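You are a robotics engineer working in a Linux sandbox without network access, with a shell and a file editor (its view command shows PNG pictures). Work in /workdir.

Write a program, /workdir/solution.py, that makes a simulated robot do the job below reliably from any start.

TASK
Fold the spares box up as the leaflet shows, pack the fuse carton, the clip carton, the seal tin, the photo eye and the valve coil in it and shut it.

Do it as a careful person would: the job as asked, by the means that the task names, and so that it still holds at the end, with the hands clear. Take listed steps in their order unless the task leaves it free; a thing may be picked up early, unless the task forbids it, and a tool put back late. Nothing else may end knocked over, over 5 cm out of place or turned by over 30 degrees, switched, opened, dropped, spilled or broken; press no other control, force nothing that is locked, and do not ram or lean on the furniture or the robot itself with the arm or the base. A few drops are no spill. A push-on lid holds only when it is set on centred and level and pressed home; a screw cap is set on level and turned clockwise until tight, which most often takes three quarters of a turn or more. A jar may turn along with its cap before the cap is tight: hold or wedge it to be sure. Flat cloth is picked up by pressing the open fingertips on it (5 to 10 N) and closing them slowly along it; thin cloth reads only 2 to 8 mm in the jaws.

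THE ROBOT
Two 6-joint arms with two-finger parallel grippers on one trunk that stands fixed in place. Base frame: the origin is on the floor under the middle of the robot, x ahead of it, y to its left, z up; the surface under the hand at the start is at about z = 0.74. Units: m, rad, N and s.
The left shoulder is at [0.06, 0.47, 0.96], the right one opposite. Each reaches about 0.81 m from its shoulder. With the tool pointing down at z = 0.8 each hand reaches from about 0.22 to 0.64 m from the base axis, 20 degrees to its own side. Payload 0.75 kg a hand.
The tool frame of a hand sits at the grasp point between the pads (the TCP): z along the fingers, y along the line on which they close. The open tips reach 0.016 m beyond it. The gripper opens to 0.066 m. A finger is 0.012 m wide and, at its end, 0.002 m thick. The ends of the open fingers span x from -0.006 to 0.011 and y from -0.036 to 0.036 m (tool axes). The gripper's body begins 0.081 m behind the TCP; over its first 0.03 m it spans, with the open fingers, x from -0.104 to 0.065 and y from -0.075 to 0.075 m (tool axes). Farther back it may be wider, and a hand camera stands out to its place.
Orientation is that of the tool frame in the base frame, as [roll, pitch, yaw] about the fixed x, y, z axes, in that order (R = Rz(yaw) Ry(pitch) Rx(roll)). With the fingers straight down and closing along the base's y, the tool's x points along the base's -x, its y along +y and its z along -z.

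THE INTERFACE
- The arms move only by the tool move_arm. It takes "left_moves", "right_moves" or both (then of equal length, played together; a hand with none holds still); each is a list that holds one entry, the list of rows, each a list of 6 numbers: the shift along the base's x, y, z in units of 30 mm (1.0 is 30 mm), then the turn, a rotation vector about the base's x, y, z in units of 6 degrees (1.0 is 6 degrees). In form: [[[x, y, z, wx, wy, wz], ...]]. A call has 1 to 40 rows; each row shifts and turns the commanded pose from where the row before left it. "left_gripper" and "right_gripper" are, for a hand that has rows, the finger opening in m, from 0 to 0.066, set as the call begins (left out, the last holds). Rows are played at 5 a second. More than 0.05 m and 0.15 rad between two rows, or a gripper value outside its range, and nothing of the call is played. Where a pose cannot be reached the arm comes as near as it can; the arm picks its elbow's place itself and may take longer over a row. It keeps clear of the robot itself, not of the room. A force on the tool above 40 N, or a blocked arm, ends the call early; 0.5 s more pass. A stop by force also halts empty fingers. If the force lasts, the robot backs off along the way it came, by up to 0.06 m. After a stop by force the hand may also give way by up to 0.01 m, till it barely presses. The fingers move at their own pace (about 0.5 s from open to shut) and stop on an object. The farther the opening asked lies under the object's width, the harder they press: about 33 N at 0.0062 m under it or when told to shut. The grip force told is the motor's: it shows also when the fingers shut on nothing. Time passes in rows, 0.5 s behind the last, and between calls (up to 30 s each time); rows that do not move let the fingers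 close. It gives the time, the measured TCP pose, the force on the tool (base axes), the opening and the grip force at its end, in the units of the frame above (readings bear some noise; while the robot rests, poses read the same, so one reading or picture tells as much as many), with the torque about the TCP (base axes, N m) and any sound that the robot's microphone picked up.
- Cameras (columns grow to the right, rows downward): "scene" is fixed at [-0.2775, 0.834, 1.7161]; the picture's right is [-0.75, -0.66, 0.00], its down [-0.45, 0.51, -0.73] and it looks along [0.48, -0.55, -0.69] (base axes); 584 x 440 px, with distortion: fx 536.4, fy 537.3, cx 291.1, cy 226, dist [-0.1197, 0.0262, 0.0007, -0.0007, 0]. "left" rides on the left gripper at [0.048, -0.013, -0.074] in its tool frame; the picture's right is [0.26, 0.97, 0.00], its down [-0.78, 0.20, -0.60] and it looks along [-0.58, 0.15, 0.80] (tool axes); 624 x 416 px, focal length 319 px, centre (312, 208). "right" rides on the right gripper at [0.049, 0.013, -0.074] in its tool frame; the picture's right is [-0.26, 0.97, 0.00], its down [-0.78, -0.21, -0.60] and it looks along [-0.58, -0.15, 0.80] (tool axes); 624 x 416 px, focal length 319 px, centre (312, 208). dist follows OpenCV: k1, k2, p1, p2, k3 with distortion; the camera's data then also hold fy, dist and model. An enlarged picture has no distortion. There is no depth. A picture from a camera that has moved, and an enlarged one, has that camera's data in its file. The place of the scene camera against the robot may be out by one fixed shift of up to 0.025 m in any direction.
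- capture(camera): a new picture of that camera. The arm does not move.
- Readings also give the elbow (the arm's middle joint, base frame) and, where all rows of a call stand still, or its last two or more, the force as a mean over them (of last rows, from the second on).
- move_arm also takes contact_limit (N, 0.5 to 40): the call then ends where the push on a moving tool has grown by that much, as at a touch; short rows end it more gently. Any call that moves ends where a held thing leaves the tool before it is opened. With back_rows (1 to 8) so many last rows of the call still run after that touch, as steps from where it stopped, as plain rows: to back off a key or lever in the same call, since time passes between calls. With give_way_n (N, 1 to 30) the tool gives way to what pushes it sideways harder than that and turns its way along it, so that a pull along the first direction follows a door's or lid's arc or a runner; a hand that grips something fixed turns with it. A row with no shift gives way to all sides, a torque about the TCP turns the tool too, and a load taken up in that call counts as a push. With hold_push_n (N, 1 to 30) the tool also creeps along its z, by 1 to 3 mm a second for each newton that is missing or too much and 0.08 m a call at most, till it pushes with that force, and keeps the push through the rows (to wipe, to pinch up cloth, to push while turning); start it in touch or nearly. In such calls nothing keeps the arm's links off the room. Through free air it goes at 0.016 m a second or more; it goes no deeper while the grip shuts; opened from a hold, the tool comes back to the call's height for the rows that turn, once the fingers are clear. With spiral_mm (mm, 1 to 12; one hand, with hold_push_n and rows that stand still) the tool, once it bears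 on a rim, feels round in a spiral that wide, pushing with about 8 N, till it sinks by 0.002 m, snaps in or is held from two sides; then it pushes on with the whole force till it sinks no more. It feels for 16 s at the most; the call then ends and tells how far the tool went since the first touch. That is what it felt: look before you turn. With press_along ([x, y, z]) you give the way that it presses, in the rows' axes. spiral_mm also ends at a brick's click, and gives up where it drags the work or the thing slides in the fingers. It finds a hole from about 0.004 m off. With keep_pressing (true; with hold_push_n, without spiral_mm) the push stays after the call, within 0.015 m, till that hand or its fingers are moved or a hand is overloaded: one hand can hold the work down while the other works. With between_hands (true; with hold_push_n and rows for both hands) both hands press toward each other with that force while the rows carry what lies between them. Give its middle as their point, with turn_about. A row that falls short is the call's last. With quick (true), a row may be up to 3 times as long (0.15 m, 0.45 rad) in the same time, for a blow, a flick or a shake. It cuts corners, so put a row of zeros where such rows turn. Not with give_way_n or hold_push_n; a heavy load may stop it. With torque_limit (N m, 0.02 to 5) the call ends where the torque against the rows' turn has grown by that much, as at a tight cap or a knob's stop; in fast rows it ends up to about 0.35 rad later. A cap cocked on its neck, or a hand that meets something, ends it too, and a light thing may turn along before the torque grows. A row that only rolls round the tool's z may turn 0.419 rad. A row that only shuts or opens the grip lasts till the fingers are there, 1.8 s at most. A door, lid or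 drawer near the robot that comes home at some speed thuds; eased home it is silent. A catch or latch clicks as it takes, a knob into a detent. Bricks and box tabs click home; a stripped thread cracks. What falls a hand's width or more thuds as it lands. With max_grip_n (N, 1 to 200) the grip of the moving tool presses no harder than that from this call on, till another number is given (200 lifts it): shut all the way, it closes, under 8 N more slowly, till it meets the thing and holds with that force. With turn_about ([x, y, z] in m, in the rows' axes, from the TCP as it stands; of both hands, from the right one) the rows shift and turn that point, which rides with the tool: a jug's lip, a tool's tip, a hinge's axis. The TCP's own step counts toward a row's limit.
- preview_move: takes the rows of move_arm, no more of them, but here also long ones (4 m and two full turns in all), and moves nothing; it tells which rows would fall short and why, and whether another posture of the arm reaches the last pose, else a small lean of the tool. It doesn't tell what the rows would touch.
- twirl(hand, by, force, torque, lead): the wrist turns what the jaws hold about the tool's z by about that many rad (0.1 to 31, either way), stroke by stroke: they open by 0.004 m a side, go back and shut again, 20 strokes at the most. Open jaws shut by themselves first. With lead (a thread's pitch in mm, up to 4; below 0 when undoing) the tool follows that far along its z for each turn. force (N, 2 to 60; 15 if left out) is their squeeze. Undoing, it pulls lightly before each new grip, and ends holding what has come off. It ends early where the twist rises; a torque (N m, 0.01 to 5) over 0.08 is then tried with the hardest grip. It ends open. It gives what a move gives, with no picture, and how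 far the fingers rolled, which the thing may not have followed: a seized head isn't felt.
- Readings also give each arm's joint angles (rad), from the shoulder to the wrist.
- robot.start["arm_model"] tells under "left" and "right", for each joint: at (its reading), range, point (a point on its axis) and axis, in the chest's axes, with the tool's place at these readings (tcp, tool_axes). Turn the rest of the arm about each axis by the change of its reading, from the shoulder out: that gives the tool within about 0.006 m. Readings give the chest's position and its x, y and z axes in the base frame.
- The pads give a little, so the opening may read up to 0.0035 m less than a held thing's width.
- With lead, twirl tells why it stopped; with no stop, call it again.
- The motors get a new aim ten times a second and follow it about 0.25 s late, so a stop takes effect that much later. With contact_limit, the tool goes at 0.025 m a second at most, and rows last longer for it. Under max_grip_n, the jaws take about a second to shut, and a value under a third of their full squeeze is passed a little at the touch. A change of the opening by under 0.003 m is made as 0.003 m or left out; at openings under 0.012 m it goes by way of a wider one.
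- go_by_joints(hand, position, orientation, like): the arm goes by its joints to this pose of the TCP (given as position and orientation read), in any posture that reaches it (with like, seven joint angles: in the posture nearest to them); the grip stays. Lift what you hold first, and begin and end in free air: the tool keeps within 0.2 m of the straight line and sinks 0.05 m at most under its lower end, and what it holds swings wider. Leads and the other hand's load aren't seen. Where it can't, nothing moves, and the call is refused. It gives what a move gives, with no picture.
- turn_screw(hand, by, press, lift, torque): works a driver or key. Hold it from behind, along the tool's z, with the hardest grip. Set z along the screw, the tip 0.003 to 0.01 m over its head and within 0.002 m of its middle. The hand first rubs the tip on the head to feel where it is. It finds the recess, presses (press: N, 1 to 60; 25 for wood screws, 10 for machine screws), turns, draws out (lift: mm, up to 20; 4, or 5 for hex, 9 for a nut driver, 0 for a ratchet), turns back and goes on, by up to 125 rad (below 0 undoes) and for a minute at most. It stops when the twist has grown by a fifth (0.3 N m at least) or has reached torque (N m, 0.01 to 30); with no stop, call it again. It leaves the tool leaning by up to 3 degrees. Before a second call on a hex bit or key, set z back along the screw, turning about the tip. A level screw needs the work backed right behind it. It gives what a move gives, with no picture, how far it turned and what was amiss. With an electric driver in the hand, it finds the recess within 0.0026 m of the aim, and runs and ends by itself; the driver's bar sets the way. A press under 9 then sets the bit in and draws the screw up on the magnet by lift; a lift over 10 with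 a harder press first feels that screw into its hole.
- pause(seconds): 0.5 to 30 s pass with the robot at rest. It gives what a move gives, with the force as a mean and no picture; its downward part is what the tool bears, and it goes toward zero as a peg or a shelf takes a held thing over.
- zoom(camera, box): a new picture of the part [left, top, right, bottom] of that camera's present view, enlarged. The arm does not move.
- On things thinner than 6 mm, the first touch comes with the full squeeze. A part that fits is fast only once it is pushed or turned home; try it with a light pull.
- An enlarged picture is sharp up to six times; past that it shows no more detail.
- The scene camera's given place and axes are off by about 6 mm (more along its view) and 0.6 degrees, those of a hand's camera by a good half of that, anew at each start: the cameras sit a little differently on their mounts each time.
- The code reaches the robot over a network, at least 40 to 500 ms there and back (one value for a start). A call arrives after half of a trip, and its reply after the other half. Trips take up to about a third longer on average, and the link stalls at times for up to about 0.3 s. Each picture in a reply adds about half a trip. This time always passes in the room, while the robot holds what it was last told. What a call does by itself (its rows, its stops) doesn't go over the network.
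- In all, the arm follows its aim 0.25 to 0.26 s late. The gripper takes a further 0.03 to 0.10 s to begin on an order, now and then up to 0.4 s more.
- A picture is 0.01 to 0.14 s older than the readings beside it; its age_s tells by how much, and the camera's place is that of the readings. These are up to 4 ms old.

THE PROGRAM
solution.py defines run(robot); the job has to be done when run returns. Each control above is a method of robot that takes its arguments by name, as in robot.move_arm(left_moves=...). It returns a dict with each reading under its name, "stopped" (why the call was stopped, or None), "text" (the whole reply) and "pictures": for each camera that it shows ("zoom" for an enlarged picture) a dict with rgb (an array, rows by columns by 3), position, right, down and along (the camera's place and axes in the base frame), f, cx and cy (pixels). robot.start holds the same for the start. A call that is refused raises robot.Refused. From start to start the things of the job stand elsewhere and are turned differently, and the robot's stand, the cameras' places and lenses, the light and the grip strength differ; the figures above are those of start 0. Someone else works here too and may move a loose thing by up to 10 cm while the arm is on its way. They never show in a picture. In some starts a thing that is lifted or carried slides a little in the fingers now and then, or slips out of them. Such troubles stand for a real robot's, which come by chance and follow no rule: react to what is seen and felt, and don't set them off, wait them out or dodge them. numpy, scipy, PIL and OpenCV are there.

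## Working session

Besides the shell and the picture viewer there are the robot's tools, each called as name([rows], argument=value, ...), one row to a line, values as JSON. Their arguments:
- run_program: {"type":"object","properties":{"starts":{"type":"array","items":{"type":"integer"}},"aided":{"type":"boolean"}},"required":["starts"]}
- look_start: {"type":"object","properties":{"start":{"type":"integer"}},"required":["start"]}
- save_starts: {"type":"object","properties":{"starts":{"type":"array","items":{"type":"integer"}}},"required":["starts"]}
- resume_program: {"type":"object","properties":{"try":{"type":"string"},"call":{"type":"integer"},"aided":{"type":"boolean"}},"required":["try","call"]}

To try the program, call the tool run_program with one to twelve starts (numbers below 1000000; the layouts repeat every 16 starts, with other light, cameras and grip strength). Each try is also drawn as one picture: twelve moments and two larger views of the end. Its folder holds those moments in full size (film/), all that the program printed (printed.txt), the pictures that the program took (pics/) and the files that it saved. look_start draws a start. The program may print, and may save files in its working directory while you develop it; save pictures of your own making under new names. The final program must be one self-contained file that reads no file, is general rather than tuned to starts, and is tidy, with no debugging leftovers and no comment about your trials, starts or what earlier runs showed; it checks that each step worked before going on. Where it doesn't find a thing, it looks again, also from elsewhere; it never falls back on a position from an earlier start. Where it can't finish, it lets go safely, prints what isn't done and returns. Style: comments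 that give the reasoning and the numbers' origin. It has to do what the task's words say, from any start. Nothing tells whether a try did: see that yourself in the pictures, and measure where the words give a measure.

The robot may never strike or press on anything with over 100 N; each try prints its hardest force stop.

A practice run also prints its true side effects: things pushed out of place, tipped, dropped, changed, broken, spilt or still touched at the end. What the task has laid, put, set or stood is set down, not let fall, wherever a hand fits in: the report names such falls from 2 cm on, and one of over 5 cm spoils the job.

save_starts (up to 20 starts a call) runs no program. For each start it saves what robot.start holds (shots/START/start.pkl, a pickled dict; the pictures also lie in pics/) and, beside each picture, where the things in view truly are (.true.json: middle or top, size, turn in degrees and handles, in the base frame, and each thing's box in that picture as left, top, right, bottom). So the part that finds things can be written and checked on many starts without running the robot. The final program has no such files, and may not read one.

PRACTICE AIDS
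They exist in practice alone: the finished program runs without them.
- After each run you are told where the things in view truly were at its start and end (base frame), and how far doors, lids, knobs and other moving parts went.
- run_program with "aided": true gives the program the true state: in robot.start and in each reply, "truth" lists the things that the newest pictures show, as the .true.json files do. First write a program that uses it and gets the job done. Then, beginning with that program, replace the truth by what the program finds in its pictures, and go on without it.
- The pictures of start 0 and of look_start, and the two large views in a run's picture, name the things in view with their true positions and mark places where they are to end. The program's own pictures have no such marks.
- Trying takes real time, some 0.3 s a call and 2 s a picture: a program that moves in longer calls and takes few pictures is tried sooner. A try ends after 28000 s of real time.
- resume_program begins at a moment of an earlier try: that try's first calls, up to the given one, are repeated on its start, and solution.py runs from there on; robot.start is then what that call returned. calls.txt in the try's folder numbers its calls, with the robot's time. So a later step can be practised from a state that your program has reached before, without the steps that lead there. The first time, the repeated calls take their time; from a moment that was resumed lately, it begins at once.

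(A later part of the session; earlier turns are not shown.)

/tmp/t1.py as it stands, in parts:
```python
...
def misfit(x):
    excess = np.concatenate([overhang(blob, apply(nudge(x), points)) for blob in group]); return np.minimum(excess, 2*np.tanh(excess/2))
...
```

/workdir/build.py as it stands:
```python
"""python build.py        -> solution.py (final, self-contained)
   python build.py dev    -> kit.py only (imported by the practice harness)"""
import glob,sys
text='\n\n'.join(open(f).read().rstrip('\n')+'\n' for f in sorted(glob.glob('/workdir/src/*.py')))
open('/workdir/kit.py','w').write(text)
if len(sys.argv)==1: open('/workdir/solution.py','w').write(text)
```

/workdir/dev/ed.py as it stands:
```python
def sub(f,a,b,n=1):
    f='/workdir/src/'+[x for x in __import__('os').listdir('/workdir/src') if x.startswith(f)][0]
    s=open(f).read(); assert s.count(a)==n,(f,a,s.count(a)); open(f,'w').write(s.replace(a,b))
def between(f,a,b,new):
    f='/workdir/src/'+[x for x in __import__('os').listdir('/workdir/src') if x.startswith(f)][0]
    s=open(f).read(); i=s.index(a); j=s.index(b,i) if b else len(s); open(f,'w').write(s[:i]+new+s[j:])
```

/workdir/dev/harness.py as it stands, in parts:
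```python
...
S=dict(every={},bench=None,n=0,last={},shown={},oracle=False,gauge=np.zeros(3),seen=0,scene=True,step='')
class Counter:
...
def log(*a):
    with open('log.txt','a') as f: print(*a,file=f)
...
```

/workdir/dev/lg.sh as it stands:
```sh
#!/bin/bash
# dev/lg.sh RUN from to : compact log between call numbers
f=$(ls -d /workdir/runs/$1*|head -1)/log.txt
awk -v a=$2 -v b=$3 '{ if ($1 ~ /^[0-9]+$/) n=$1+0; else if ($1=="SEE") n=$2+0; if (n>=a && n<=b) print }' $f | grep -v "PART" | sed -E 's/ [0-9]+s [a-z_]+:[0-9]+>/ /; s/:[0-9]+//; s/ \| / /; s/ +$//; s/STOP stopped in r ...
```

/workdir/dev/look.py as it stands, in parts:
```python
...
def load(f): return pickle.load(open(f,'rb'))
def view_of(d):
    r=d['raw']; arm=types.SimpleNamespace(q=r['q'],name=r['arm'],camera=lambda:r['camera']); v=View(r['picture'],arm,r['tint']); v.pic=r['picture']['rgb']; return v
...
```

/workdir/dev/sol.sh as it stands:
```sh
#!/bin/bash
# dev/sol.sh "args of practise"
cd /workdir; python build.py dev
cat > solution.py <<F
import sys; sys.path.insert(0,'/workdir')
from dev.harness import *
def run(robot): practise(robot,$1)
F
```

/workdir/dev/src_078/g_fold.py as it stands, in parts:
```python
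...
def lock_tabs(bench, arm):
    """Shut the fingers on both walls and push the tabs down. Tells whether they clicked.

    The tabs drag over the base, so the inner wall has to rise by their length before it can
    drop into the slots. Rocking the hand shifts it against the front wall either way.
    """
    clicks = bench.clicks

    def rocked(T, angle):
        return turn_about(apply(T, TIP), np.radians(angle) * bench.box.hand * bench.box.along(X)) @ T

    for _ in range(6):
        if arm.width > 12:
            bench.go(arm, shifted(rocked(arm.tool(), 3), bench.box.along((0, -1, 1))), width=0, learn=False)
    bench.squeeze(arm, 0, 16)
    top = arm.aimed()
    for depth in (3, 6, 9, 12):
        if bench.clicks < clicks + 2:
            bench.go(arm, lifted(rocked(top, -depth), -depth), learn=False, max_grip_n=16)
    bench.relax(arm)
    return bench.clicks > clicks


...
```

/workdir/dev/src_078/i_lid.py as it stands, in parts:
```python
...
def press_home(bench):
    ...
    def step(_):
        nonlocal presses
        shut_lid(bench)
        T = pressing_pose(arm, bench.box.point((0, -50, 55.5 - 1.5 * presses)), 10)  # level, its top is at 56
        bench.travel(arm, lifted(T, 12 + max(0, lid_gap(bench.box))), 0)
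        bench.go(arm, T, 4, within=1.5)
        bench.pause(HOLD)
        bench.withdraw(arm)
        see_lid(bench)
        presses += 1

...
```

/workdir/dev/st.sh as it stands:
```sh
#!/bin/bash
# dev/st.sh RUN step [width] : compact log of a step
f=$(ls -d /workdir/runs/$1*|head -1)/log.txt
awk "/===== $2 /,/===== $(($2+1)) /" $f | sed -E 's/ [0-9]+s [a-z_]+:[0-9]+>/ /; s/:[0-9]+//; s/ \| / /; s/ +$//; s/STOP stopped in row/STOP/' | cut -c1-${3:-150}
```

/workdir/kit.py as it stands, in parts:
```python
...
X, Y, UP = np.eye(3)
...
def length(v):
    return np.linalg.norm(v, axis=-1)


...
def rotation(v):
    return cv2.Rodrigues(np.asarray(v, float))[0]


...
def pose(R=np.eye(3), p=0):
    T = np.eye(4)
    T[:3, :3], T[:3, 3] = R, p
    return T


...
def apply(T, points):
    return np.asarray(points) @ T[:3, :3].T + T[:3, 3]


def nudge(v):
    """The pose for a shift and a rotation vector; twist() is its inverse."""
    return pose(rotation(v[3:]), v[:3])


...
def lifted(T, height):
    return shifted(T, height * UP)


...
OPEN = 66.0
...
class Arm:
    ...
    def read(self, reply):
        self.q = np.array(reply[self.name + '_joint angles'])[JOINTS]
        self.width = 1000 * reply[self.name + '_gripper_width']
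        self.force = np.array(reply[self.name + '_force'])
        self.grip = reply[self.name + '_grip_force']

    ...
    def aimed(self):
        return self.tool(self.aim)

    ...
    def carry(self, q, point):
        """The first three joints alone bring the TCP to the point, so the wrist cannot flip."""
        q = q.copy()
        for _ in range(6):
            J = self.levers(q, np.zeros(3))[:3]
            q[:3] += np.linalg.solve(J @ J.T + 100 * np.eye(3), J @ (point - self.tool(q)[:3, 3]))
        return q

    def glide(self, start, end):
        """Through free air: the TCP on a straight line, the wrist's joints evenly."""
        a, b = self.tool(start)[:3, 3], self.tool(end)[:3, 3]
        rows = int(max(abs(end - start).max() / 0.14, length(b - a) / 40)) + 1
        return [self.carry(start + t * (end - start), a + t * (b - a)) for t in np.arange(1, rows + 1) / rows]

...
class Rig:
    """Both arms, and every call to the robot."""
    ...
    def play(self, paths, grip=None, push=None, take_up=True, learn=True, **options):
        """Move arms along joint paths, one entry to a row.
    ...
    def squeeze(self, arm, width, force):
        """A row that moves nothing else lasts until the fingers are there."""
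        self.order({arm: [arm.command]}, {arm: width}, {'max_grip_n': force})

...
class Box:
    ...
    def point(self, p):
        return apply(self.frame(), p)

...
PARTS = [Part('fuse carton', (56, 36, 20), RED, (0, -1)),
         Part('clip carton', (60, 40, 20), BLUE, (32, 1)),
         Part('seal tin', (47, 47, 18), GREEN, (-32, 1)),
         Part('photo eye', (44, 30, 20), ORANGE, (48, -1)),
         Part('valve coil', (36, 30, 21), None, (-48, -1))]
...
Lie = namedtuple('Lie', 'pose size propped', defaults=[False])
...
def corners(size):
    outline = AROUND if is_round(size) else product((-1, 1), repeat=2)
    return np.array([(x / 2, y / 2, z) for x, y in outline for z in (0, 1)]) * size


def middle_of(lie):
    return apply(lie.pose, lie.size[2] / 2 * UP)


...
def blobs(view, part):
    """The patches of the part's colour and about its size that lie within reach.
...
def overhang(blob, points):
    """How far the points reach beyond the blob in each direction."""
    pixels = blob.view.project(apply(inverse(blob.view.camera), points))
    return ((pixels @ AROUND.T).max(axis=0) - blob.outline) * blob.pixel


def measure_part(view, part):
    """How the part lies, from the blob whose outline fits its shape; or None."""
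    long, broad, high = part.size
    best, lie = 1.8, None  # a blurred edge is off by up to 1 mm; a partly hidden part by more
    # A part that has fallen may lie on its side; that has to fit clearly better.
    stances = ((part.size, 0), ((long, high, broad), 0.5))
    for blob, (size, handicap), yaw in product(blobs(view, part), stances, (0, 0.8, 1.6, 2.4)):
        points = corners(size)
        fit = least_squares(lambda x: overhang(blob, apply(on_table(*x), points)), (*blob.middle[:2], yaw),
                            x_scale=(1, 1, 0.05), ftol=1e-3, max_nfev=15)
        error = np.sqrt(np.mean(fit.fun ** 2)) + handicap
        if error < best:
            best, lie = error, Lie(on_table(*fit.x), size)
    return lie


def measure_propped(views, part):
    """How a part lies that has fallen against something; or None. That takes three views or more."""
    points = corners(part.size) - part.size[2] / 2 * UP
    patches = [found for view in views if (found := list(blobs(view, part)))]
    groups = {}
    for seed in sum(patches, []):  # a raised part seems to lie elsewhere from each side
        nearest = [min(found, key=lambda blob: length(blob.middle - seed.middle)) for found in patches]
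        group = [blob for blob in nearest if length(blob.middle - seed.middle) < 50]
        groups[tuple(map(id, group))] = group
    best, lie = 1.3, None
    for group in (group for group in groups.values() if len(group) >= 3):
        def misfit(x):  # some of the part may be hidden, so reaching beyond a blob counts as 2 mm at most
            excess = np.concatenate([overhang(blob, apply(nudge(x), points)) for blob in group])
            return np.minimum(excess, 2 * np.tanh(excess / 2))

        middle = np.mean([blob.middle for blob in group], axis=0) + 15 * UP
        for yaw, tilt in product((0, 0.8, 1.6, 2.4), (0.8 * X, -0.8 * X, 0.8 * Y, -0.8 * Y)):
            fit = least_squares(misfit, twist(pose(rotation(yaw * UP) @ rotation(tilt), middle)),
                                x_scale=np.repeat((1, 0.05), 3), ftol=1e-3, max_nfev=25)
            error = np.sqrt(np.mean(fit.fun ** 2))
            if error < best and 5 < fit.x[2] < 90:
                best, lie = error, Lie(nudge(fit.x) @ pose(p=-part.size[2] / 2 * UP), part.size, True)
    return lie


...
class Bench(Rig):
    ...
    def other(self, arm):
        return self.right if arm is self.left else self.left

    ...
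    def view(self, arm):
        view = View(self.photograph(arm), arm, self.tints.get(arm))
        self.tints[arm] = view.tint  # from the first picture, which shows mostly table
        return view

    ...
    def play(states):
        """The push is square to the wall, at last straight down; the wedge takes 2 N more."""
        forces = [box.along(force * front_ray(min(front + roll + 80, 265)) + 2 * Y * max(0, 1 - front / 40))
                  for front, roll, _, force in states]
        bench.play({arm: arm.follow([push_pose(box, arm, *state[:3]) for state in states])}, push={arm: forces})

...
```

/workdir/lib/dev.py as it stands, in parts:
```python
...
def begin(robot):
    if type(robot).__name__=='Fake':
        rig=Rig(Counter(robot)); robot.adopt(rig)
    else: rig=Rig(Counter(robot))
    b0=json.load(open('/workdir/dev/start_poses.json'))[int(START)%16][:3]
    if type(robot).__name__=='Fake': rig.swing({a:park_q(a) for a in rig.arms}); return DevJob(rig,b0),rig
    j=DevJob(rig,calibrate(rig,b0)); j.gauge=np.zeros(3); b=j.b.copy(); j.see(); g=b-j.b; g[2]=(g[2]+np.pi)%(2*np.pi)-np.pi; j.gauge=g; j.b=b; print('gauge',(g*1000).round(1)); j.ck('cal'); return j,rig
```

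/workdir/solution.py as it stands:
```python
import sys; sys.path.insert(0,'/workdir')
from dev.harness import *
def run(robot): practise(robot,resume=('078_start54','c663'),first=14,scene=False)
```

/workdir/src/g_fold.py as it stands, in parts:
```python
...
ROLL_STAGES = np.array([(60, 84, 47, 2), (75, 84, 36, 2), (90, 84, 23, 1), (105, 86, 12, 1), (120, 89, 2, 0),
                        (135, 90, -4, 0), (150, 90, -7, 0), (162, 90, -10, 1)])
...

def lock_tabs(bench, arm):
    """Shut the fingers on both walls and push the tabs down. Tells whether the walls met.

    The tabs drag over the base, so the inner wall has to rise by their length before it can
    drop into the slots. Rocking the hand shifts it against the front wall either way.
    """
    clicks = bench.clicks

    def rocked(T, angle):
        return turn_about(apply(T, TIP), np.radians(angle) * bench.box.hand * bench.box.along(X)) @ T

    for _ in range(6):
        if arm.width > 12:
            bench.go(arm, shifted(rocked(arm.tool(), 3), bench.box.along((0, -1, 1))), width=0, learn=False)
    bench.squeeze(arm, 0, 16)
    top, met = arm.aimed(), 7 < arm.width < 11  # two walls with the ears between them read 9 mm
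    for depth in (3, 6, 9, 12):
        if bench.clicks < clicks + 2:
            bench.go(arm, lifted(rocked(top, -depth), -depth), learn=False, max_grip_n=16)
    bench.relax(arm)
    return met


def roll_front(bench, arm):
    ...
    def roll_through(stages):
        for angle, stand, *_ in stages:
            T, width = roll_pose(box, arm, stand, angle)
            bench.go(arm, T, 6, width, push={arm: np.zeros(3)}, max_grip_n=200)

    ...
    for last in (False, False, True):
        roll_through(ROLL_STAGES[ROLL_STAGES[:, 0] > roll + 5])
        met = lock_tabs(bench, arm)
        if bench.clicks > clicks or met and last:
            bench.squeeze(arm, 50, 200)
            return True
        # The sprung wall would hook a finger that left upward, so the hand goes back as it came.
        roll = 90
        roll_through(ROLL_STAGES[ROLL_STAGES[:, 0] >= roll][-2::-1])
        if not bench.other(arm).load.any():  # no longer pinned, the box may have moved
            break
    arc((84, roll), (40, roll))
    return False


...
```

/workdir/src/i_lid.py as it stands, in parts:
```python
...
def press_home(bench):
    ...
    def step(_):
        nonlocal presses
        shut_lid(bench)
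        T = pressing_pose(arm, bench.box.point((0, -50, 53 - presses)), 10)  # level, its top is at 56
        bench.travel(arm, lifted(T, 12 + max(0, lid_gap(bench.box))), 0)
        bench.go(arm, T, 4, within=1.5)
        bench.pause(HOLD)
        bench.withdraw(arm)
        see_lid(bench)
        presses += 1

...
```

```bash
cd /workdir && cat > /tmp/e7.py <<'EOF'
import sys; sys.path.insert(0,'/workdir/dev')
from ed import *
between('e',"        middle = np.mean([blob.middle for blob in group]","            error = np.sqrt(np.mean(fit.fun ** 2))\n            if error < best and 5",'''        # Roughly where it is, then which ways it may be turned, then the likeliest of those exactly.
        middle = least_squares(lambda p: np.concatenate([overhang(blob, p + 0.7 * points) for blob in group]),
                               group[0].middle).x
        guesses = [np.r_[middle, turn] for turn in product(np.arange(-1.6, 1.7, 0.4), repeat=3)]
        for guess in sorted(guesses, key=lambda x: length(misfit(x)))[:10]:
            fit = least_squares(misfit, guess, x_scale=np.repeat((1, 0.05), 3), ftol=1e-3, max_nfev=25)
''')
EOF
python /tmp/e7.py; python build.py dev; cat > /tmp/t3.py <<'EOF'
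import sys,time; sys.path.insert(0,'/workdir')
from dev.look import *
part=PARTS[1]; vs=[]
for f in sorted(glob.glob('runs/079_start54/data/*view.pkl'))[:22]+sorted(glob.glob('runs/078_start54/data/[67]*view.pkl')):
    if not 664<int(f[-12:-9])<760 or ('079' in f and int(f[-12:-9])>738): continue
    v=view_of(load(f))
    if list(blobs(v,part)): vs.append(v)
rng=np.random.default_rng(0)
for sel in [vs[:5]]+[[vs[k] for k in rng.choice(len(vs),n,replace=False)] for n in (3,3,3,4,4,4,4,5,5,5,5)]:
    t0=time.time(); l=measure_propped(sel,part)
    print(len(sel),'%.1fs'%(time.time()-t0), l and (middle_of(l).round(1), np.degrees(np.arccos(abs(l.pose[2,2]))).round(), l.pose[:3,0].round(2).tolist()))
EOF
python /tmp/t3.py; time python /tmp/t2.py | cut -c1-400
```

```text
5 0.2s (array([461.1, 281.5,  35.8]), 62.0, [0.72, 0.06, -0.69])
3 0.1s None
3 0.1s None
3 0.1s None
4 0.2s None
4 0.2s None
4 0.2s None
4 0.1s None
5 0.2s None
5 0.2s (array([461.5, 280.6,  35.2]), 62.0, [0.72, 0.04, -0.69])
5 0.2s (array([461.2, 280.9,  35. ]), 62.0, [0.72, 0.05, -0.69])
5 0.2s (array([461.6, 281. ,  34.9]), 62.0, [0.72, 0.05, -0.69])
fuse carton 185 found 42 err [ 1.9 23.7] tilt [ 5. 18.] max t 1.4 bad [('start44/data/541', 28, [379.0, -355.0, 23.0]), ('start50/data/434', 14, [486.0, -383.0, 6.0]), ('start52/data/242', 10, [401.0, -440.0, 5.0]), ('start54/data/482', 36, [407.0, -423.0, 24.0]), ('start57/data/508', 147, [332.0, -221.0, 73.0]), ('start58/data/256', 79, [615.0, -206.0, 50.0]), ('start58/data/525', 25, [640.0, -25
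clip carton 185 found 42 err [ 2.9 21.2] tilt [ 5. 49.] max t 1.4 bad [('start51/data/169', 10, [548.0, 422.0, 6.0]), ('start52/data/561', 22, [480.0, 349.0, 21.0]), ('start52/data/641', 87, [468.0, 285.0, 46.0]), ('start53/data/269', 12, [493.0, 436.0, 10.0]), ('start54/data/387', 11, [480.0, 417.0, 14.0]), ('start57/data/275', 173, [459.0, 260.0, 84.0]), ('start58/data/126', 69, [360.0, 439.0, 3
seal tin 185 found 29 err [1.5 5.9] tilt [ 4. 40.] max t 1.5 bad [('start59/data/500', 13, [371.0, -450.0, 5.0])]
photo eye 185 found 31 err [ 5.2 80.1] tilt [ 7. 30.] max t 1.5 bad [('start52/data/242', 80, [469.0, -352.0, 44.0]), ('start52/data/461', 58, [475.0, -373.0, 34.0]), ('start53/data/609', 116, [465.0, -255.0, 57.0]), ('start54/data/482', 124, [394.0, -245.0, 64.0]), ('start56/data/418', 65, [283.0, -495.0, 33.0]), ('start56/data/643', 12, [280.0, -572.0, 8.0]), ('start57/data/570', 127, [472.0, -2
valve coil 185 found 26 err [ 4.9 30.2] tilt [14. 41.] max t 7.7 bad [('start44/data/210', 16, [482.0, 412.0, 17.0]), ('start51/data/169', 44, [362.0, 385.0, 30.0]), ('start52/data/405', 495, [342.0, -122.0, 72.0]), ('start53/data/201', 23, [391.0, 444.0, 17.0]), ('start55/data/444', 32, [478.0, 397.0, 24.0]), ('start58/data/126', 22, [509.0, 422.0, 19.0]), ('start58/data/301', 29, [509.0, 415.0, 
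real	0m53.649s
user	1m36.859s
sys	0m8.040s
```

```bash
cd /workdir && cat >> /tmp/t3.py <<'EOF'
print('---')
L=measure_propped(vs[:5],part); pts=apply(L.pose,corners(part.size))
def err(v):
    b=min(blobs(v,part),key=lambda b:length(b.middle-middle_of(L))); e=overhang(b,pts); return np.sqrt(np.mean(np.minimum(e,2*np.tanh(e/2))**2))
E=np.array([err(v) for v in vs]); print(E.round(1))
good=[v for v,e in zip(vs,E) if e<1.0]; ok={}
for n in (3,4,5):
    r=[]
    for _ in range(25):
        l=measure_propped([good[k] for k in rng.choice(len(good),n,replace=False)],part)
        r.append(-1 if not l else round(max(length(middle_of(l)-middle_of(L)),np.degrees(np.arccos(min(1,abs(l.pose[:3,2]@L.pose[:3,2])))))))
    print(n,r)
EOF
python /tmp/t3.py | sed -n '/---/,$p'
```

```text
---
[  0.4   0.6   0.5   0.6   0.5   0.5   1.6   1.1   0.7 625.5   0.8   0.6   0.6   1.    0.6   1.5   1.    0.8 627.1   0.8   0.6   0.7   0.9   0.8   0.8   1.6   1.5   0.7   0.8   1.4   0.9   0.8   0.8   0.9]
3 [-1, 1, 1, -1, 1, 2, 3, 2, -1, -1, -1, -1, -1, 2, -1, -1, 1, 1, 2, 1, 1, 1, -1, 2, 2]
4 [-1, -1, -1, 1, -1, -1, 1, -1, -1, 2, -1, 1, 11, -1, 1, 1, -1, 1, 1, -1, -1, 1, -1, -1, 1]
5 [1, 1, 1, 1, 0, -1, 1, -1, 1, 1, -1, 1, 1, 1, -1, 1, 1, 1, -1, -1, 2, -1, -1, 1, -1]
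```

```bash
cd /workdir && cat > /tmp/t4.py <<'EOF'
exec(open('/tmp/t3.py').read().split("rng=")[0])
rng=np.random.default_rng(0)
L=measure_propped(vs[:5],part); M=middle_of(L); points=corners(part.size)-part.size[2]/2*UP
B=[min(blobs(v,part),key=lambda b:length(b.middle-M)) for v in vs]; B=[b for b in B if length(b.middle-M)<100]
def trial(group,mode):
    def raw(x): return np.array([overhang(b,apply(nudge(x),points)) for b in group])
    def misfit(x): e=raw(x).ravel(); return np.minimum(e,2*np.tanh(e/2))
    middle=least_squares(lambda p:np.concatenate([overhang(b,p+0.7*points) for b in group]),group[0].middle).x
    G=[np.r_[middle,t] for t in product(np.arange(-1.6,1.7,0.4),repeat=3)]
    key={'sat':lambda x:length(misfit(x)),'raw':lambda x:np.abs(raw(x)).sum(),'wid':lambda x:np.abs(raw(x).reshape(-1,2,12).sum(1)).sum()}[mode[0]]
    fits=[least_squares(misfit,g,x_scale=np.repeat((1,.05),3),ftol=mode[2],max_nfev=40) for g in sorted(G,key=key)[:mode[1]]]
    f=min(fits,key=lambda f:f.cost); e=np.sqrt(np.mean(f.fun**2))
    ok=length(f.x[:3]-M)<4 and abs(rotation(f.x[3:])[:,2]@L.pose[:3,2])>0.98
    return 'ok' if ok and e<1.3 else 'rej' if ok else 'BAD' if e<1.3 else 'miss', length(middle-M)
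import collections
sets=[[B[k] for k in rng.choice(len(B),n,replace=False)] for n in (4,5) for _ in range(30)]
for mode in (('sat',10,1e-3),('sat',10,1e-5),('raw',10,1e-3),('wid',10,1e-3),('wid',20,1e-3)):
    r=[trial(g,mode) for g in sets]; print(mode,collections.Counter(x[0] for x in r),np.percentile([x[1] for x in r],[50,90]).round(1))
EOF
python /tmp/t4.py
```

```text
('sat', 10, 0.001) Counter({'miss': 33, 'ok': 22, 'rej': 5}) [ 9.1 13.3]
('sat', 10, 1e-05) Counter({'miss': 33, 'ok': 22, 'rej': 5}) [ 9.1 13.3]
('raw', 10, 0.001) Counter({'ok': 60}) [ 9.1 13.3]
('wid', 10, 0.001) Counter({'ok': 60}) [ 9.1 13.3]
('wid', 20, 0.001) Counter({'ok': 60}) [ 9.1 13.3]
```

```bash
cd /workdir && cat > /tmp/e8.py <<'EOF'
import sys; sys.path.insert(0,'/workdir/dev')
from ed import *
between('e',"def measure_propped",None,'''def fit_freely(group, points):
    """The pose (as a twist) of points about their middle that best fits all these blobs, and its error."""
    def excess(x, scale=1):
        return np.concatenate([overhang(blob, apply(nudge(x), scale * points)) for blob in group])

    def misfit(x):  # some of the part may be hidden, so reaching beyond a blob counts as 2 mm at most
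        over = excess(x)
        return np.minimum(over, 2 * np.tanh(over / 2))

    # Roughly where it is, then which ways it may be turned, then the likeliest of those exactly.
    middle = least_squares(lambda p: excess(np.r_[p, 0, 0, 0], 0.7), group[0].middle).x
    guesses = [np.r_[middle, turn] for turn in product(np.arange(-1.6, 1.7, 0.4), repeat=3)]
    fits = [least_squares(misfit, guess, x_scale=np.repeat((1, 0.05), 3), ftol=1e-3, max_nfev=40)
            for guess in sorted(guesses, key=lambda x: abs(excess(x)).sum())[:10]]
    best = min(fits, key=lambda fit: fit.cost)
    return best.x, np.sqrt(np.mean(best.fun ** 2))


def measure_propped(views, part):
    """How a part lies that has fallen against something; or None. That takes three views or more."""
    below = pose(p=-part.size[2] / 2 * UP)
    patches = [found for view in views if (found := list(blobs(view, part)))]
    groups = {}
    for seed in sum(patches, []):  # a raised part seems to lie elsewhere from each side
        nearest = [min(found, key=lambda blob: length(blob.middle - seed.middle)) for found in patches]
        group = [blob for blob in nearest if length(blob.middle - seed.middle) < 50]
        if len(group) >= 3:
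            groups[tuple(map(id, group))] = group
    best, lie = 1.3, None
    for group in groups.values():
        x, error = fit_freely(group, apply(below, corners(part.size)))
        if error < best and 5 < x[2] < 90:
            best, lie = error, Lie(nudge(x) @ below, part.size, True)
    return lie
''')
EOF
python /tmp/e8.py; python build.py dev; python /tmp/t3.py | tail -3; cat > /tmp/e9.py <<'EOF'
import sys; sys.path.insert(0,'/workdir/dev')
s=open('/workdir/dev/harness.py').read()
if 'def fumble' not in s:
    s+='''def fumble(plan):
    """dev only: let parts go at given places. plan: {part index: (x,y,z) in box axes for the fingertips}"""
    _s=Rig.settle
    def settle(b,arm,within,*a):
        for k,p in list(plan.items()):
            if arm.cargo and within==4 and S['step']=='pack the '+PARTS[k].name:
                del plan[k]; log('  TRICK fumble',p); q=arm.aim; T=arm.aimed()
                goal=arm.carry(q,b.box.point((p[0],p[1],0))*(1,1,0)+T[2,3]*UP); b.play({arm:arm.glide(q,goal)+[goal]})
                goal=arm.carry(goal,arm.aimed()[:3,3]*(1,1,0)+(p[2]+16)*UP); b.play({arm:arm.glide(arm.aim,goal)+[goal]})
                b.squeeze(arm,OPEN,200); w=arm.cargo; arm.cargo=0; b.play({arm:arm.glide(arm.aim,arm.carry(arm.aim,arm.aimed()[:3,3]+45*UP))}); b.squeeze(arm,0,12); arm.cargo=w; b.play({arm:[arm.aim]})
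        _s(b,arm,within,*a)
    Rig.settle=settle
_pr=kit.measure_propped
def pr(views,part):
    l=_pr(views,part)
    if len(views)>2:
        t=next((v.t[part.name] for v in views if part.name in v.t),None)
        log('  PROPPED',len(views),part.name,l and (middle_of(l).round(),round(np.degrees(np.arccos(min(1,abs(l.pose[2,2])))))),t and ((1000*np.array(t['centre'])+(*S['gauge'][:2],-740)).round(),t.get('tilt')))
    return l
kit.measure_propped=pr
'''
    open('/workdir/dev/harness.py','w').write(s)
EOF
python /tmp/e9.py; ls runs/078_start5[0-3]/*.ckpt | grep -v "/c" | tr '\n' ' ' | cut -c1-300; grep -h "CKPT 13" runs/078_start5[0-9]/log.txt | tr '\n' ' '
```

```text
3 [1, 1, 1, 1, 1, 2, 1, 2, 3, 1, 1, 0, 2, 2, 1, 1, 1, 1, 2, 1, 1, 1, 1, 2, 2]
4 [1, 1, 1, 1, 1, 1, 1, 1, 1, 2, 2, 1, 0, 1, 1, 1, 2, 1, 1, 1, 0, 1, 1, 1, 1]
5 [1, 1, 1, 1, 0, 1, 1, 0, 1, 1, 0, 1, 1, 1, 1, 1, 1, 1, 0, 1, 2, 0, 1, 1, 1]
runs/078_start50/1.ckpt runs/078_start50/10.ckpt runs/078_start50/11.ckpt runs/078_start50/12.ckpt runs/078_start50/13.ckpt runs/078_start50/14.ckpt runs/078_start50/15.ckpt runs/078_start50/16.ckpt runs/078_start50/17.ckpt runs/078_start50/18.ckpt runs/078_start50/19.ckpt runs/078_start50/2.ckpt ru
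CKPT 13 call 586 CKPT 13 call 629 CKPT 13 call 697 CKPT 13 call 656 CKPT 13 call 615 CKPT 13 call 784 CKPT 13 call 619 CKPT 13 call 596 CKPT 13 call 625 
```

```bash
cd /workdir && dev/sol.sh "resume=('078_start55','c641'),first=8,last=8,scene=False"
```

```text
(no output)
```

resume_program(try="078_start55", call=641, aided=true)

```text
start 55: the program ran to its end; ended at 1435 s after 202 calls; force stops 1, the hardest at 40 N; side effects: kit carton is still touched; kit carton front is still touched; kit carton inner is still touched; picture: runs/080_start55/film.png
truly, at the start (base frame, m): spares box middle [0.433, -0.065, 0.741], turned 9.0 degrees; fuse carton middle [0.679, -0.224, 0.75], turned 23.0 degrees; spares box inside top [0.432, -0.063, 0.743], turned 9.0 degrees; clip carton middle [0.382, 0.374, 0.75], turned -86.0 degrees; seal tin middle [0.428, -0.314, 0.749], turned -85.0 degrees; photo eye middle [0.288, -0.346, 0.75], turned -147.0 degrees; valve coil middle [0.285, 0.306, 0.751], turned 171.0 degrees; spares box left front ear middle [0.328, -0.19, 0.741], turned to -0.0 degrees (shut 90.0, open 0.0); spares box front wall middle [0.45, -0.172, 0.741], turned to -0.0 degrees (shut 90.0, open 0.0); spares box wall top middle [0.455, -0.201, 0.741], turned to -0.0 degrees (shut 90.0, open 0.0); spares box inner wall middle [0.459, -0.23, 0.741], turned to -0.0 degrees (shut 90.0, open 0.0); spares box left side middle [0.311, -0.084, 0.741], turned to 0.0 degrees (shut 90.0, open 0.0); spares box left lid wing middle [0.287, 0.129, 0.741], turned to 0.0 degrees (shut 90.0, open 0.0); spares box left back ear middle [0.294, 0.022, 0.741], turned to 0.0 degrees (shut 90.0, open 0.0); spares box right front ear middle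 [0.571, -0.151, 0.741], turned to -0.0 degrees (shut 90.0, open 0.0); spares box lid middle [0.399, 0.144, 0.741], turned to 0.0 degrees (shut 90.0, open 0.0)
truly, at the end (base frame, m): spares box middle [0.362, -0.016, 0.741], turned 5.0 degrees; fuse carton middle [0.679, -0.224, 0.75], turned 23.0 degrees; spares box inside top [0.362, -0.015, 0.743], turned 5.0 degrees; clip carton middle [0.401, 0.431, 0.75], turned -150.0 degrees; seal tin middle [0.4, -0.37, 0.749], turned -99.0 degrees; photo eye middle [0.288, -0.346, 0.75], turned -147.0 degrees; valve coil middle [0.482, 0.429, 0.751], turned -151.0 degrees; spares box inner wall middle [0.369, -0.091, 0.771], turned to 111.8 degrees (shut 90.0, open 0.0); spares box front wall middle [0.37, -0.097, 0.768], turned to 90.5 degrees (shut 90.0, open 0.0); spares box wall top middle [0.369, -0.094, 0.796], turned to 68.2 degrees (shut 90.0, open 0.0); spares box back wall middle [0.352, 0.092, 0.742], turned to 0.0 degrees (shut 90.0, open 0.0); spares box right back ear middle [0.422, 0.069, 0.769], turned to 88.1 degrees (shut 90.0, open 0.0); spares box left front ear middle [0.302, -0.101, 0.769], turned to 90.0 degrees (shut 90.0, open 0.0); spares box left back ear middle [0.287, 0.056, 0.769], turned to 88.6 degrees (shut 90.0, open 0.0); spares box right side middle [0.459, -0.007, 0.768], turned to 88.3 degrees (shut 90.0, open 0.0); spares box left side middle [0.265, -0.025, 0.768], turned to 88.3 degrees (shut 90.0, open 0.0)
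truly, parts that move: spares box left front ear turns from 90 (shut) to 0 (open) degrees: -0 at the start, -33 to 151.2 on the way, 90 at the end; spares box front wall turns from 90 (shut) to 0 (open) degrees: -0 at the start, -0.1 to 90.6 on the way, 90.5 at the end; spares box wall top turns from 90 (shut) to 0 (open) degrees: -0 at the start, -0.3 to 98.4 on the way, 68.2 at the end; spares box inner wall turns from 90 (shut) to 0 (open) degrees: -0 at the start, -0.2 to 119.4 on the way, 111.8 at the end; spares box left side turns from 90 (shut) to 0 (open) degrees: 0 at the start, 0 to 148 on the way, 88.3 at the end; spares box left lid wing turns from 90 (shut) to 0 (open) degrees: 0 at the start, 0 to 0.3 on the way, 0.3 at the end; spares box left back ear turns from 90 (shut) to 0 (open) degrees: 0 at the start, -32.9 to 151.4 on the way, 88.6 at the end; spares box right front ear turns from 90 (shut) to 0 (open) degrees: -0 at the start, -27 to 152.2 on the way, 90 at the end
CRASH 8 raise and lock the front wall ^^^^^^^^^^^^
  File "/workdir/kit.py", line 470, in play
    stopped = self.order(orders, grip or {}, options)
  File "/workdir/kit.py", line 446, in order
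    stopped = self.send(poses, grip, options)
  File "/workdir/dev/harness.py", line 97, in send
    r=_send(b,*a)
  File "/workdir/kit.py", line 432, in send
    stopped = self.note(self.robot.move_arm(**moves, **widths, **options))['stopped']
                        ~~~~~~~~~~~~~~~~~~~^^^^^^^^^^^^^^^^^^^^^^^^^^^^^^
  File "/workdir/dev/harness.py", line 12, in g
    if S['n']>S.get('cap',1e9): S['cap']=1e9; raise RuntimeError('call cap')
                                              ^^^^^^^^^^^^^^^^^^^^^^^^^^^^^^
RuntimeError: call cap

real 491 s calls  total 842
```

```bash
cd /workdir && dev/lg.sh 080_start55 642 760 150 | grep -v "^[0-9]* travel" | grep -vE "roll_through" | head -70
```

```text
643 roll_front r [-3,-92,67,-3,-123,29] e2.9 w49/0 F[4,2,-4]
644 roll_front r [1,-91,68,1,-123,30] e1.4 w49/0 F[0,-1,-4]
645 arc r [2,-46,53,2,-92,38] e3.3 w49/1 F[-3,-4,1] fw=76 wt=44 iw=67
653 lock_tabs r [3,-71,20,3,-80,22] e2.7 w9/27 F[5,5,-6] wt=64 iw=116 nfe=90 ffe=90 B=(365,-16,742,4,0)
654 lock_tabs r [4,-71,21,4,-81,22] e3.4 w9/16 F[6,6,-6]
655 lock_tabs r [3,-71,23,4,-80,25] e5.4 w10/18 F[-7,-12,2] wt=66 iw=114 bw=1 B=(365,-16,743,4,1)
656 lock_tabs r [6,-70,20,7,-82,23] e7.6 w12/16 F[-6,-11,3] wt=68 iw=112 bw=0 fs=88 B=(367,-15,742,5,0)
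657 lock_tabs r [7,-69,19,7,-83,23] e9.6 w14/16 F[-6,-12,6] wt=69 iw=111 B=(367,-14,741,5,0)
658 lock_tabs r [7,-69,18,7,-85,23] e12.0 w16/17 F[-7,-14,9]
659 relax r [7,-69,18,8,-84,23] e0.2 w16/16 F[-2,-4,-2] B=(367,-14,742,5,0)
670 lock_tabs r [-1,-69,20,-1,-78,21] e3.4 w9/26 F[4,3,-4] iw=114 B=(368,-13,741,5,0)
671 lock_tabs r [-1,-68,20,-1,-78,21] e2.8 w9/16 F[6,5,-1]
672 lock_tabs r [-1,-69,19,0,-79,21] e3.4 w11/17 F[-4,-7,7] wt=68 iw=112
673 lock_tabs r [0,-69,19,0,-81,22] e6.2 w13/16 F[-7,-13,11] wt=69 iw=111
674 lock_tabs r [0,-69,17,0,-83,22] e8.4 w15/16 F[-9,-15,16]
675 lock_tabs r [1,-68,16,1,-84,22] e10.6 w17/16 F[-12,-18,20]
676 relax r [0,-68,16,1,-84,22] e0.3 w17/16 F[-5,-9,1] B=(368,-13,742,5,0)
687 lock_tabs r [-1,-68,20,-1,-77,21] e1.2 w9/26 F[6,6,1] fw=90 wt=66 iw=114 B=(369,-12,741,5,0)
688 lock_tabs r [-1,-68,19,-1,-78,20] e1.5 w9/16 F[6,7,0] B=(368,-12,741,5,0)
689 lock_tabs r [-1,-68,19,-1,-79,20] e2.3 w11/17 F[-4,-6,7] wt=68 iw=112
690 lock_tabs r [0,-67,18,0,-80,21] e4.7 w13/16 F[-5,-9,12]
691 lock_tabs r [0,-68,17,0,-82,21] e7.5 w15/16 F[-9,-13,18] wt=69 iw=111
692 lock_tabs r [1,-68,15,1,-84,21] e10.2 w17/17 F[-11,-16,21] B=(369,-12,741,6,0)
693 relax r [0,-68,15,0,-84,21] e0.6 w17/17 F[-6,-8,4]
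694 roll_front r [-1,-52,10,0,-99,27] e0.9 w50/0 F[-3,-3,1] fw=88 wt=65 iw=96
  SEE 698 NONE [363.6 -18.9   3. ] err [-4.7 -6.7 -2.5] front wall 90(52) wall top 90(41) inner wall 90(66)
  SEE 698 ok [367.7 -11.2   5.6] err [-0.6  1.   0.2] front wall 51(52) wall top 45(41) inner wall 62(66)
699 drag l [-4,42,3] e13.9 w0/20 F[-1,12,23] B=(368,-15,741,6,0)
700 drag l [-9,35,4] e5.9 w0/20 F[3,7,16] fw=51 B=(363,-22,741,6,0)
701 drag l [-11,33,4] e4.3 w0/20 F[2,8,17] B=(362,-24,741,5,0)
702 bear_down l [-11,34,4] e0.5 w0/20 F[1,2,21]
  SEE 705 ok [361.4 -24.6   5.6] err [-0.2 -0.4 -0. ] wall top 45(41) inner wall 62(66)
707 roll_front r [-2,-94,66,-2,-126,28] e3.6 w50/0 F[5,2,-5]
708 roll_front r [0,-91,72,0,-123,33] e3.3 w50/0 F[0,0,-4]
709 roll_front r [-2,-93,67,-2,-125,29] e1.9 w50/0 F[1,0,2]
710 arc r [2,-45,55,2,-92,39] e3.7 w50/1 F[-4,-4,1] fw=75 wt=43 iw=68
715 lock_tabs r [0,-73,18,0,-82,20] e3.4 w9/26 F[6,2,-1] wt=66 iw=114 nfe=90 ffe=90
716 lock_tabs r [0,-73,18,0,-82,19] e3.6 w9/16 F[6,3,0]
717 lock_tabs r [1,-73,17,0,-84,19] e4.3 w11/17 F[-7,-13,7] wt=68 iw=112
718 lock_tabs r [1,-72,16,1,-85,19] e5.4 w13/16 F[-8,-15,13]
719 lock_tabs r [1,-72,15,1,-87,19] e7.6 w15/16 F[-9,-16,14] wt=69 iw=111
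720 lock_tabs r [1,-72,14,1,-88,20] e10.1 w18/16 F[-7,-16,18] B=(363,-23,741,6,0)
721 relax r [1,-72,15,1,-89,21] e0.8 w18/17 F[7,5,3]
732 lock_tabs r [1,-72,20,1,-81,21] e3.7 w9/26 F[2,1,-1] wt=67 iw=113 nfe=90 ffe=90
733 lock_tabs r [1,-71,19,1,-81,21] e3.7 w9/16 F[3,0,-1]
734 lock_tabs r [1,-71,19,1,-82,21] e4.1 w11/17 F[-6,-12,8] wt=68 iw=112
735 lock_tabs r [1,-71,18,1,-84,20] e6.0 w13/17 F[-9,-16,14] wt=69 iw=111 B=(364,-22,741,6,0)
736 lock_tabs r [2,-71,16,2,-85,21] e8.3 w15/16 F[-8,-15,16] B=(364,-21,741,6,0)
737 lock_tabs r [2,-71,16,2,-87,21] e11.2 w17/17 F[-11,-19,19] wt=70 iw=110
738 relax r [1,-72,15,2,-87,21] e0.8 w17/16 F[3,3,6]
749 lock_tabs r [1,-71,18,1,-80,19] e3.3 w9/26 F[4,2,0] fw=90 wt=66 iw=113 B=(364,-21,741,7,0)
750 lock_tabs r [0,-71,18,0,-80,19] e3.7 w9/16 F[5,3,-1] wt=67 B=(364,-21,741,6,0)
751 lock_tabs r [0,-71,17,0,-82,19] e3.5 w11/16 F[-2,-6,7] wt=68 iw=112 B=(364,-21,741,7,0)
752 lock_tabs r [0,-72,16,1,-84,19] e5.2 w13/16 F[-7,-13,10] wt=69 iw=111
753 lock_tabs r [1,-71,15,1,-86,20] e7.4 w15/16 F[-7,-14,14]
754 lock_tabs r [1,-71,14,1,-87,20] e9.7 w18/16 F[-9,-16,18]
755 relax r [1,-71,14,1,-87,20] e0.2 w18/16 F[1,0,4]
756 roll_front r [-2,-51,8,-1,-98,25] e5.2 w51/0 F[1,3,0] fw=88 wt=62 iw=92 nfe=89 ffe=89
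  SEE 760 NONE [361.4 -24.6   5.6] err [-0.9 -1.4 -0.5] front wall 90(52) wall top 90(41) inner wall 90(66)
  SEE 760 ok [362.4 -23.2   6.1] err [0.  0.1 0. ] front wall 51(52) wall top 42(41) inner wall 63(66)
```

```bash
cd /workdir && for r in 078_start58 078_start60 078_start52 075_start22; do echo $r; dev/st.sh $r 8 150 | grep -B1 lock_tabs | grep -v "^--" | sed -E 's/ (nfe|ffe|ns|fs|bw)=[-0-9]+//g' | tail -17; done
```

```text
078_start58
410 roll_through r [2,-59,26,2,-81,29] e8.5 w22/8 F[-6,-10,0] wt=97 B=(379,-17,742,-6,1)
411 lock_tabs r [4,-63,28,4,-80,29] e1.5 w18/25 F[2,2,-3] wt=83 iw=81 B=(380,-16,742,-5,1)
412 lock_tabs r [4,-67,29,4,-79,30] e1.0 w12/29 F[2,4,-2] wt=70 iw=102 B=(380,-16,743,-5,1)
413 lock_tabs r [5,-68,29,5,-79,30] e1.9 w11/15 F[2,2,-4] wt=69 iw=107
414 lock_tabs r [6,-68,29,6,-78,30] e4.5 w10/17 F[-7,-11,0] iw=109 B=(381,-15,743,-5,1)
415 lock_tabs r [8,-68,28,8,-79,29] e6.6 w11/18 F[-7,-11,3] B=(382,-15,742,-4,1)
416 lock_tabs r [9,-67,26,9,-79,28] e8.1 w12/18 F[-7,-12,5] iw=110 B=(383,-14,742,-4,0)
417 lock_tabs r [10,-68,25,10,-80,28] e10.8 w13/18 F[-6,-11,6] wt=77 iw=103 B=(384,-13,741,-3,0)
428 roll_through r [1,-62,18,1,-84,22] e0.6 w23/0 F[-5,-6,2]
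429 lock_tabs r [1,-68,20,1,-77,21] e1.4 w9/33 F[6,6,-2] wt=74 iw=106 B=(385,-13,741,-3,0)
430 lock_tabs r [1,-67,20,1,-77,21] e1.6 w10/17 F[6,7,-3] B=(384,-13,741,-3,0)
431 lock_tabs r [1,-68,19,1,-79,21] e2.3 w11/19 F[-7,-11,4] wt=80 iw=101 click, click
078_start60
431 roll_through r [3,-59,23,3,-83,27] e6.0 w25/8 F[-4,-8,10] wt=97 iw=60 B=(376,-18,741,-6,0)
432 lock_tabs r [3,-62,23,3,-83,25] e1.4 w21/23 F[5,3,4] wt=91 iw=69
433 lock_tabs r [3,-64,25,3,-82,26] e0.5 w19/23 F[3,2,6] fw=89 wt=88 iw=75
434 lock_tabs r [4,-66,26,3,-83,26] e0.8 w17/17 F[4,2,5] wt=83 iw=84
435 lock_tabs r [3,-69,27,3,-82,26] e0.7 w13/26 F[2,2,5] wt=74 iw=98
436 lock_tabs r [2,-71,26,2,-82,25] e1.7 w11/20 F[3,2,6] fw=90 wt=70 iw=106
437 lock_tabs r [3,-71,27,3,-82,26] e1.0 w10/16 F[0,-3,2] iw=107
438 lock_tabs r [3,-71,26,3,-82,25] e1.3 w10/15 F[-6,-9,16]
439 lock_tabs r [3,-71,25,3,-81,25] e3.9 w10/15 F[-7,-11,18] wt=69 iw=108
440 lock_tabs r [3,-71,24,3,-81,24] e6.0 w11/16 F[-6,-10,20]
441 lock_tabs r [3,-71,21,3,-82,22] e6.3 w11/18 F[-7,-11,20]
452 roll_through r [3,-62,20,3,-83,24] e3.6 w22/2 F[-3,-6,4] fw=90 wt=78 iw=89 B=(378,-16,741,-6,0)
453 lock_tabs r [4,-70,21,4,-79,22] e2.2 w9/26 F[5,5,-1] wt=70 iw=110 B=(379,-15,741,-6,0)
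454 lock_tabs r [4,-70,20,4,-79,21] e2.8 w9/16 F[6,6,-2]
455 lock_tabs r [3,-70,19,4,-81,21] e2.1 w11/18 F[-4,-9,4] wt=75 iw=105
456 lock_tabs r [4,-69,19,4,-82,22] e4.1 w13/16 F[-4,-7,12] wt=78 iw=102
457 lock_tabs r [5,-70,18,5,-84,22] e7.2 w15/18 F[-9,-12,13] wt=79 iw=101 click, click
078_start52
535 roll_through l [4,-82,28,4,-60,24] e7.3 w23/8 F[2,1,-1] iw=60 B=(378,23,742,-176,0)
536 lock_tabs l [4,-81,29,4,-64,27] e1.2 w17/33 F[3,-2,-2] wt=80 iw=85
537 lock_tabs l [5,-80,29,5,-72,28] e2.9 w8/33 F[5,-5,-3] wt=70 iw=110 B=(378,23,742,-177,0)
538 lock_tabs l [5,-80,29,5,-71,28] e2.5 w9/18 F[5,-4,-4]
539 lock_tabs l [5,-81,28,5,-72,26] e3.5 w9/17 F[-7,10,1] wt=75 iw=105
540 lock_tabs l [6,-81,28,6,-71,26] e5.1 w10/17 F[-8,12,4] wt=79 iw=101 B=(379,23,741,-177,0) click, click
075_start22
452 lock_tabs r [2,-64,24,2,-83,26] e2.4 w18/15 F[6,6,1] fw=89 wt=86 iw=78
453 lock_tabs r [2,-67,26,2,-82,26] e0.3 w15/20 F[4,3,1] wt=78 iw=90
454 lock_tabs r [2,-68,27,2,-81,26] e1.0 w13/16 F[6,6,2] wt=74 iw=98
455 lock_tabs r [1,-69,26,1,-81,25] e1.9 w13/16 F[5,6,2] wt=73 iw=100
456 lock_tabs r [1,-69,27,1,-81,25] e1.3 w13/15 F[6,6,2] wt=72 iw=101
457 lock_tabs r [0,-69,26,0,-81,25] e1.5 w13/15 F[6,7,1]
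458 lock_tabs r [0,-69,25,0,-82,24] e1.0 w12/15 F[-3,-6,11]
459 lock_tabs r [1,-69,25,1,-81,25] e4.4 w12/14 F[-6,-8,15]
460 lock_tabs r [1,-68,25,1,-81,25] e7.2 w13/15 F[-7,-10,19] fw=90 wt=71 iw=102
461 lock_tabs r [1,-68,22,1,-81,23] e8.0 w13/16 F[-7,-10,19] wt=70 iw=103
475 roll_through r [1,-62,20,1,-84,24] e2.1 w22/2 F[0,0,-1] fw=89 wt=80
476 lock_tabs r [3,-71,22,3,-80,24] e1.9 w10/19 F[5,5,-4] fw=90 wt=69 iw=111 B=(360,-15,742,4,0)
477 lock_tabs r [3,-70,22,3,-80,23] e1.8 w9/22 F[5,4,-3]
478 lock_tabs r [3,-70,25,3,-80,27] e7.0 w10/21 F[-8,-13,2] wt=73 iw=108 B=(360,-15,743,4,1)
479 lock_tabs r [6,-70,24,6,-81,26] e9.7 w11/21 F[-8,-15,4] wt=77 iw=104 B=(362,-14,743,5,1)
480 lock_tabs r [7,-69,21,7,-83,24] e10.9 w14/16 F[-6,-11,4] wt=79 iw=102 B=(363,-14,742,5,0)
481 lock_tabs r [8,-69,19,8,-85,24] e13.3 w16/15 F[-6,-13,8] iw=101 B=(363,-13,741,6,0) click, click
```

```bash
cd /workdir && cat > /tmp/e10.py <<'EOF'
import sys; sys.path.insert(0,'/workdir/dev')
from ed import *
old=open('/workdir/dev/src_078/g_fold.py').read()
between('g',"def lock_tabs",None,old[old.index("def lock_tabs"):])
open('/workdir/src/i_lid.py','w').write(open('/workdir/dev/src_078/i_lid.py').read())
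sub('i',"bench.box.point((0, -50, 55.5 - 1.5 * presses)), 10)  # level, its top is at 56","bench.box.point((0, -50, 53 - presses)), 10)  # level, its top is at 56")
sub('g',"""        roll_through(ROLL_STAGES[ROLL_STAGES[:, 0] >= roll][-2::-1])
""","""        roll_through(ROLL_STAGES[ROLL_STAGES[:, 0] >= roll][-2::-1])
        if not bench.other(arm).load.any():  # no longer pinned, the box may have moved
            break
""")
sub('g',"""    top = arm.aimed()
    for depth in (3, 6, 9, 12):
        if bench.clicks < clicks + 2:
            bench.go(arm, lifted(rocked(top, -depth), -depth), learn=False, max_grip_n=16)
""","""    top, pushes = arm.aimed(), [(depth, depth, 16) for depth in (3, 6, 9, 12)]
    if arm.width < 11:  # the walls have met, so the tabs are over their slots and may just be stiff
        pushes += [(14, 9, 33), (17, 9, 33)]
    for depth, angle, squeeze in pushes:
        if bench.clicks < clicks + 2:
            bench.go(arm, lifted(rocked(top, -angle), -depth), push={arm: np.zeros(3)}, learn=False, max_grip_n=squeeze)
""")
EOF
python /tmp/e10.py; dev/sol.sh "resume=('078_start55','c641'),first=8,last=8,scene=False,cap=60"
```

```text
(no output)
```

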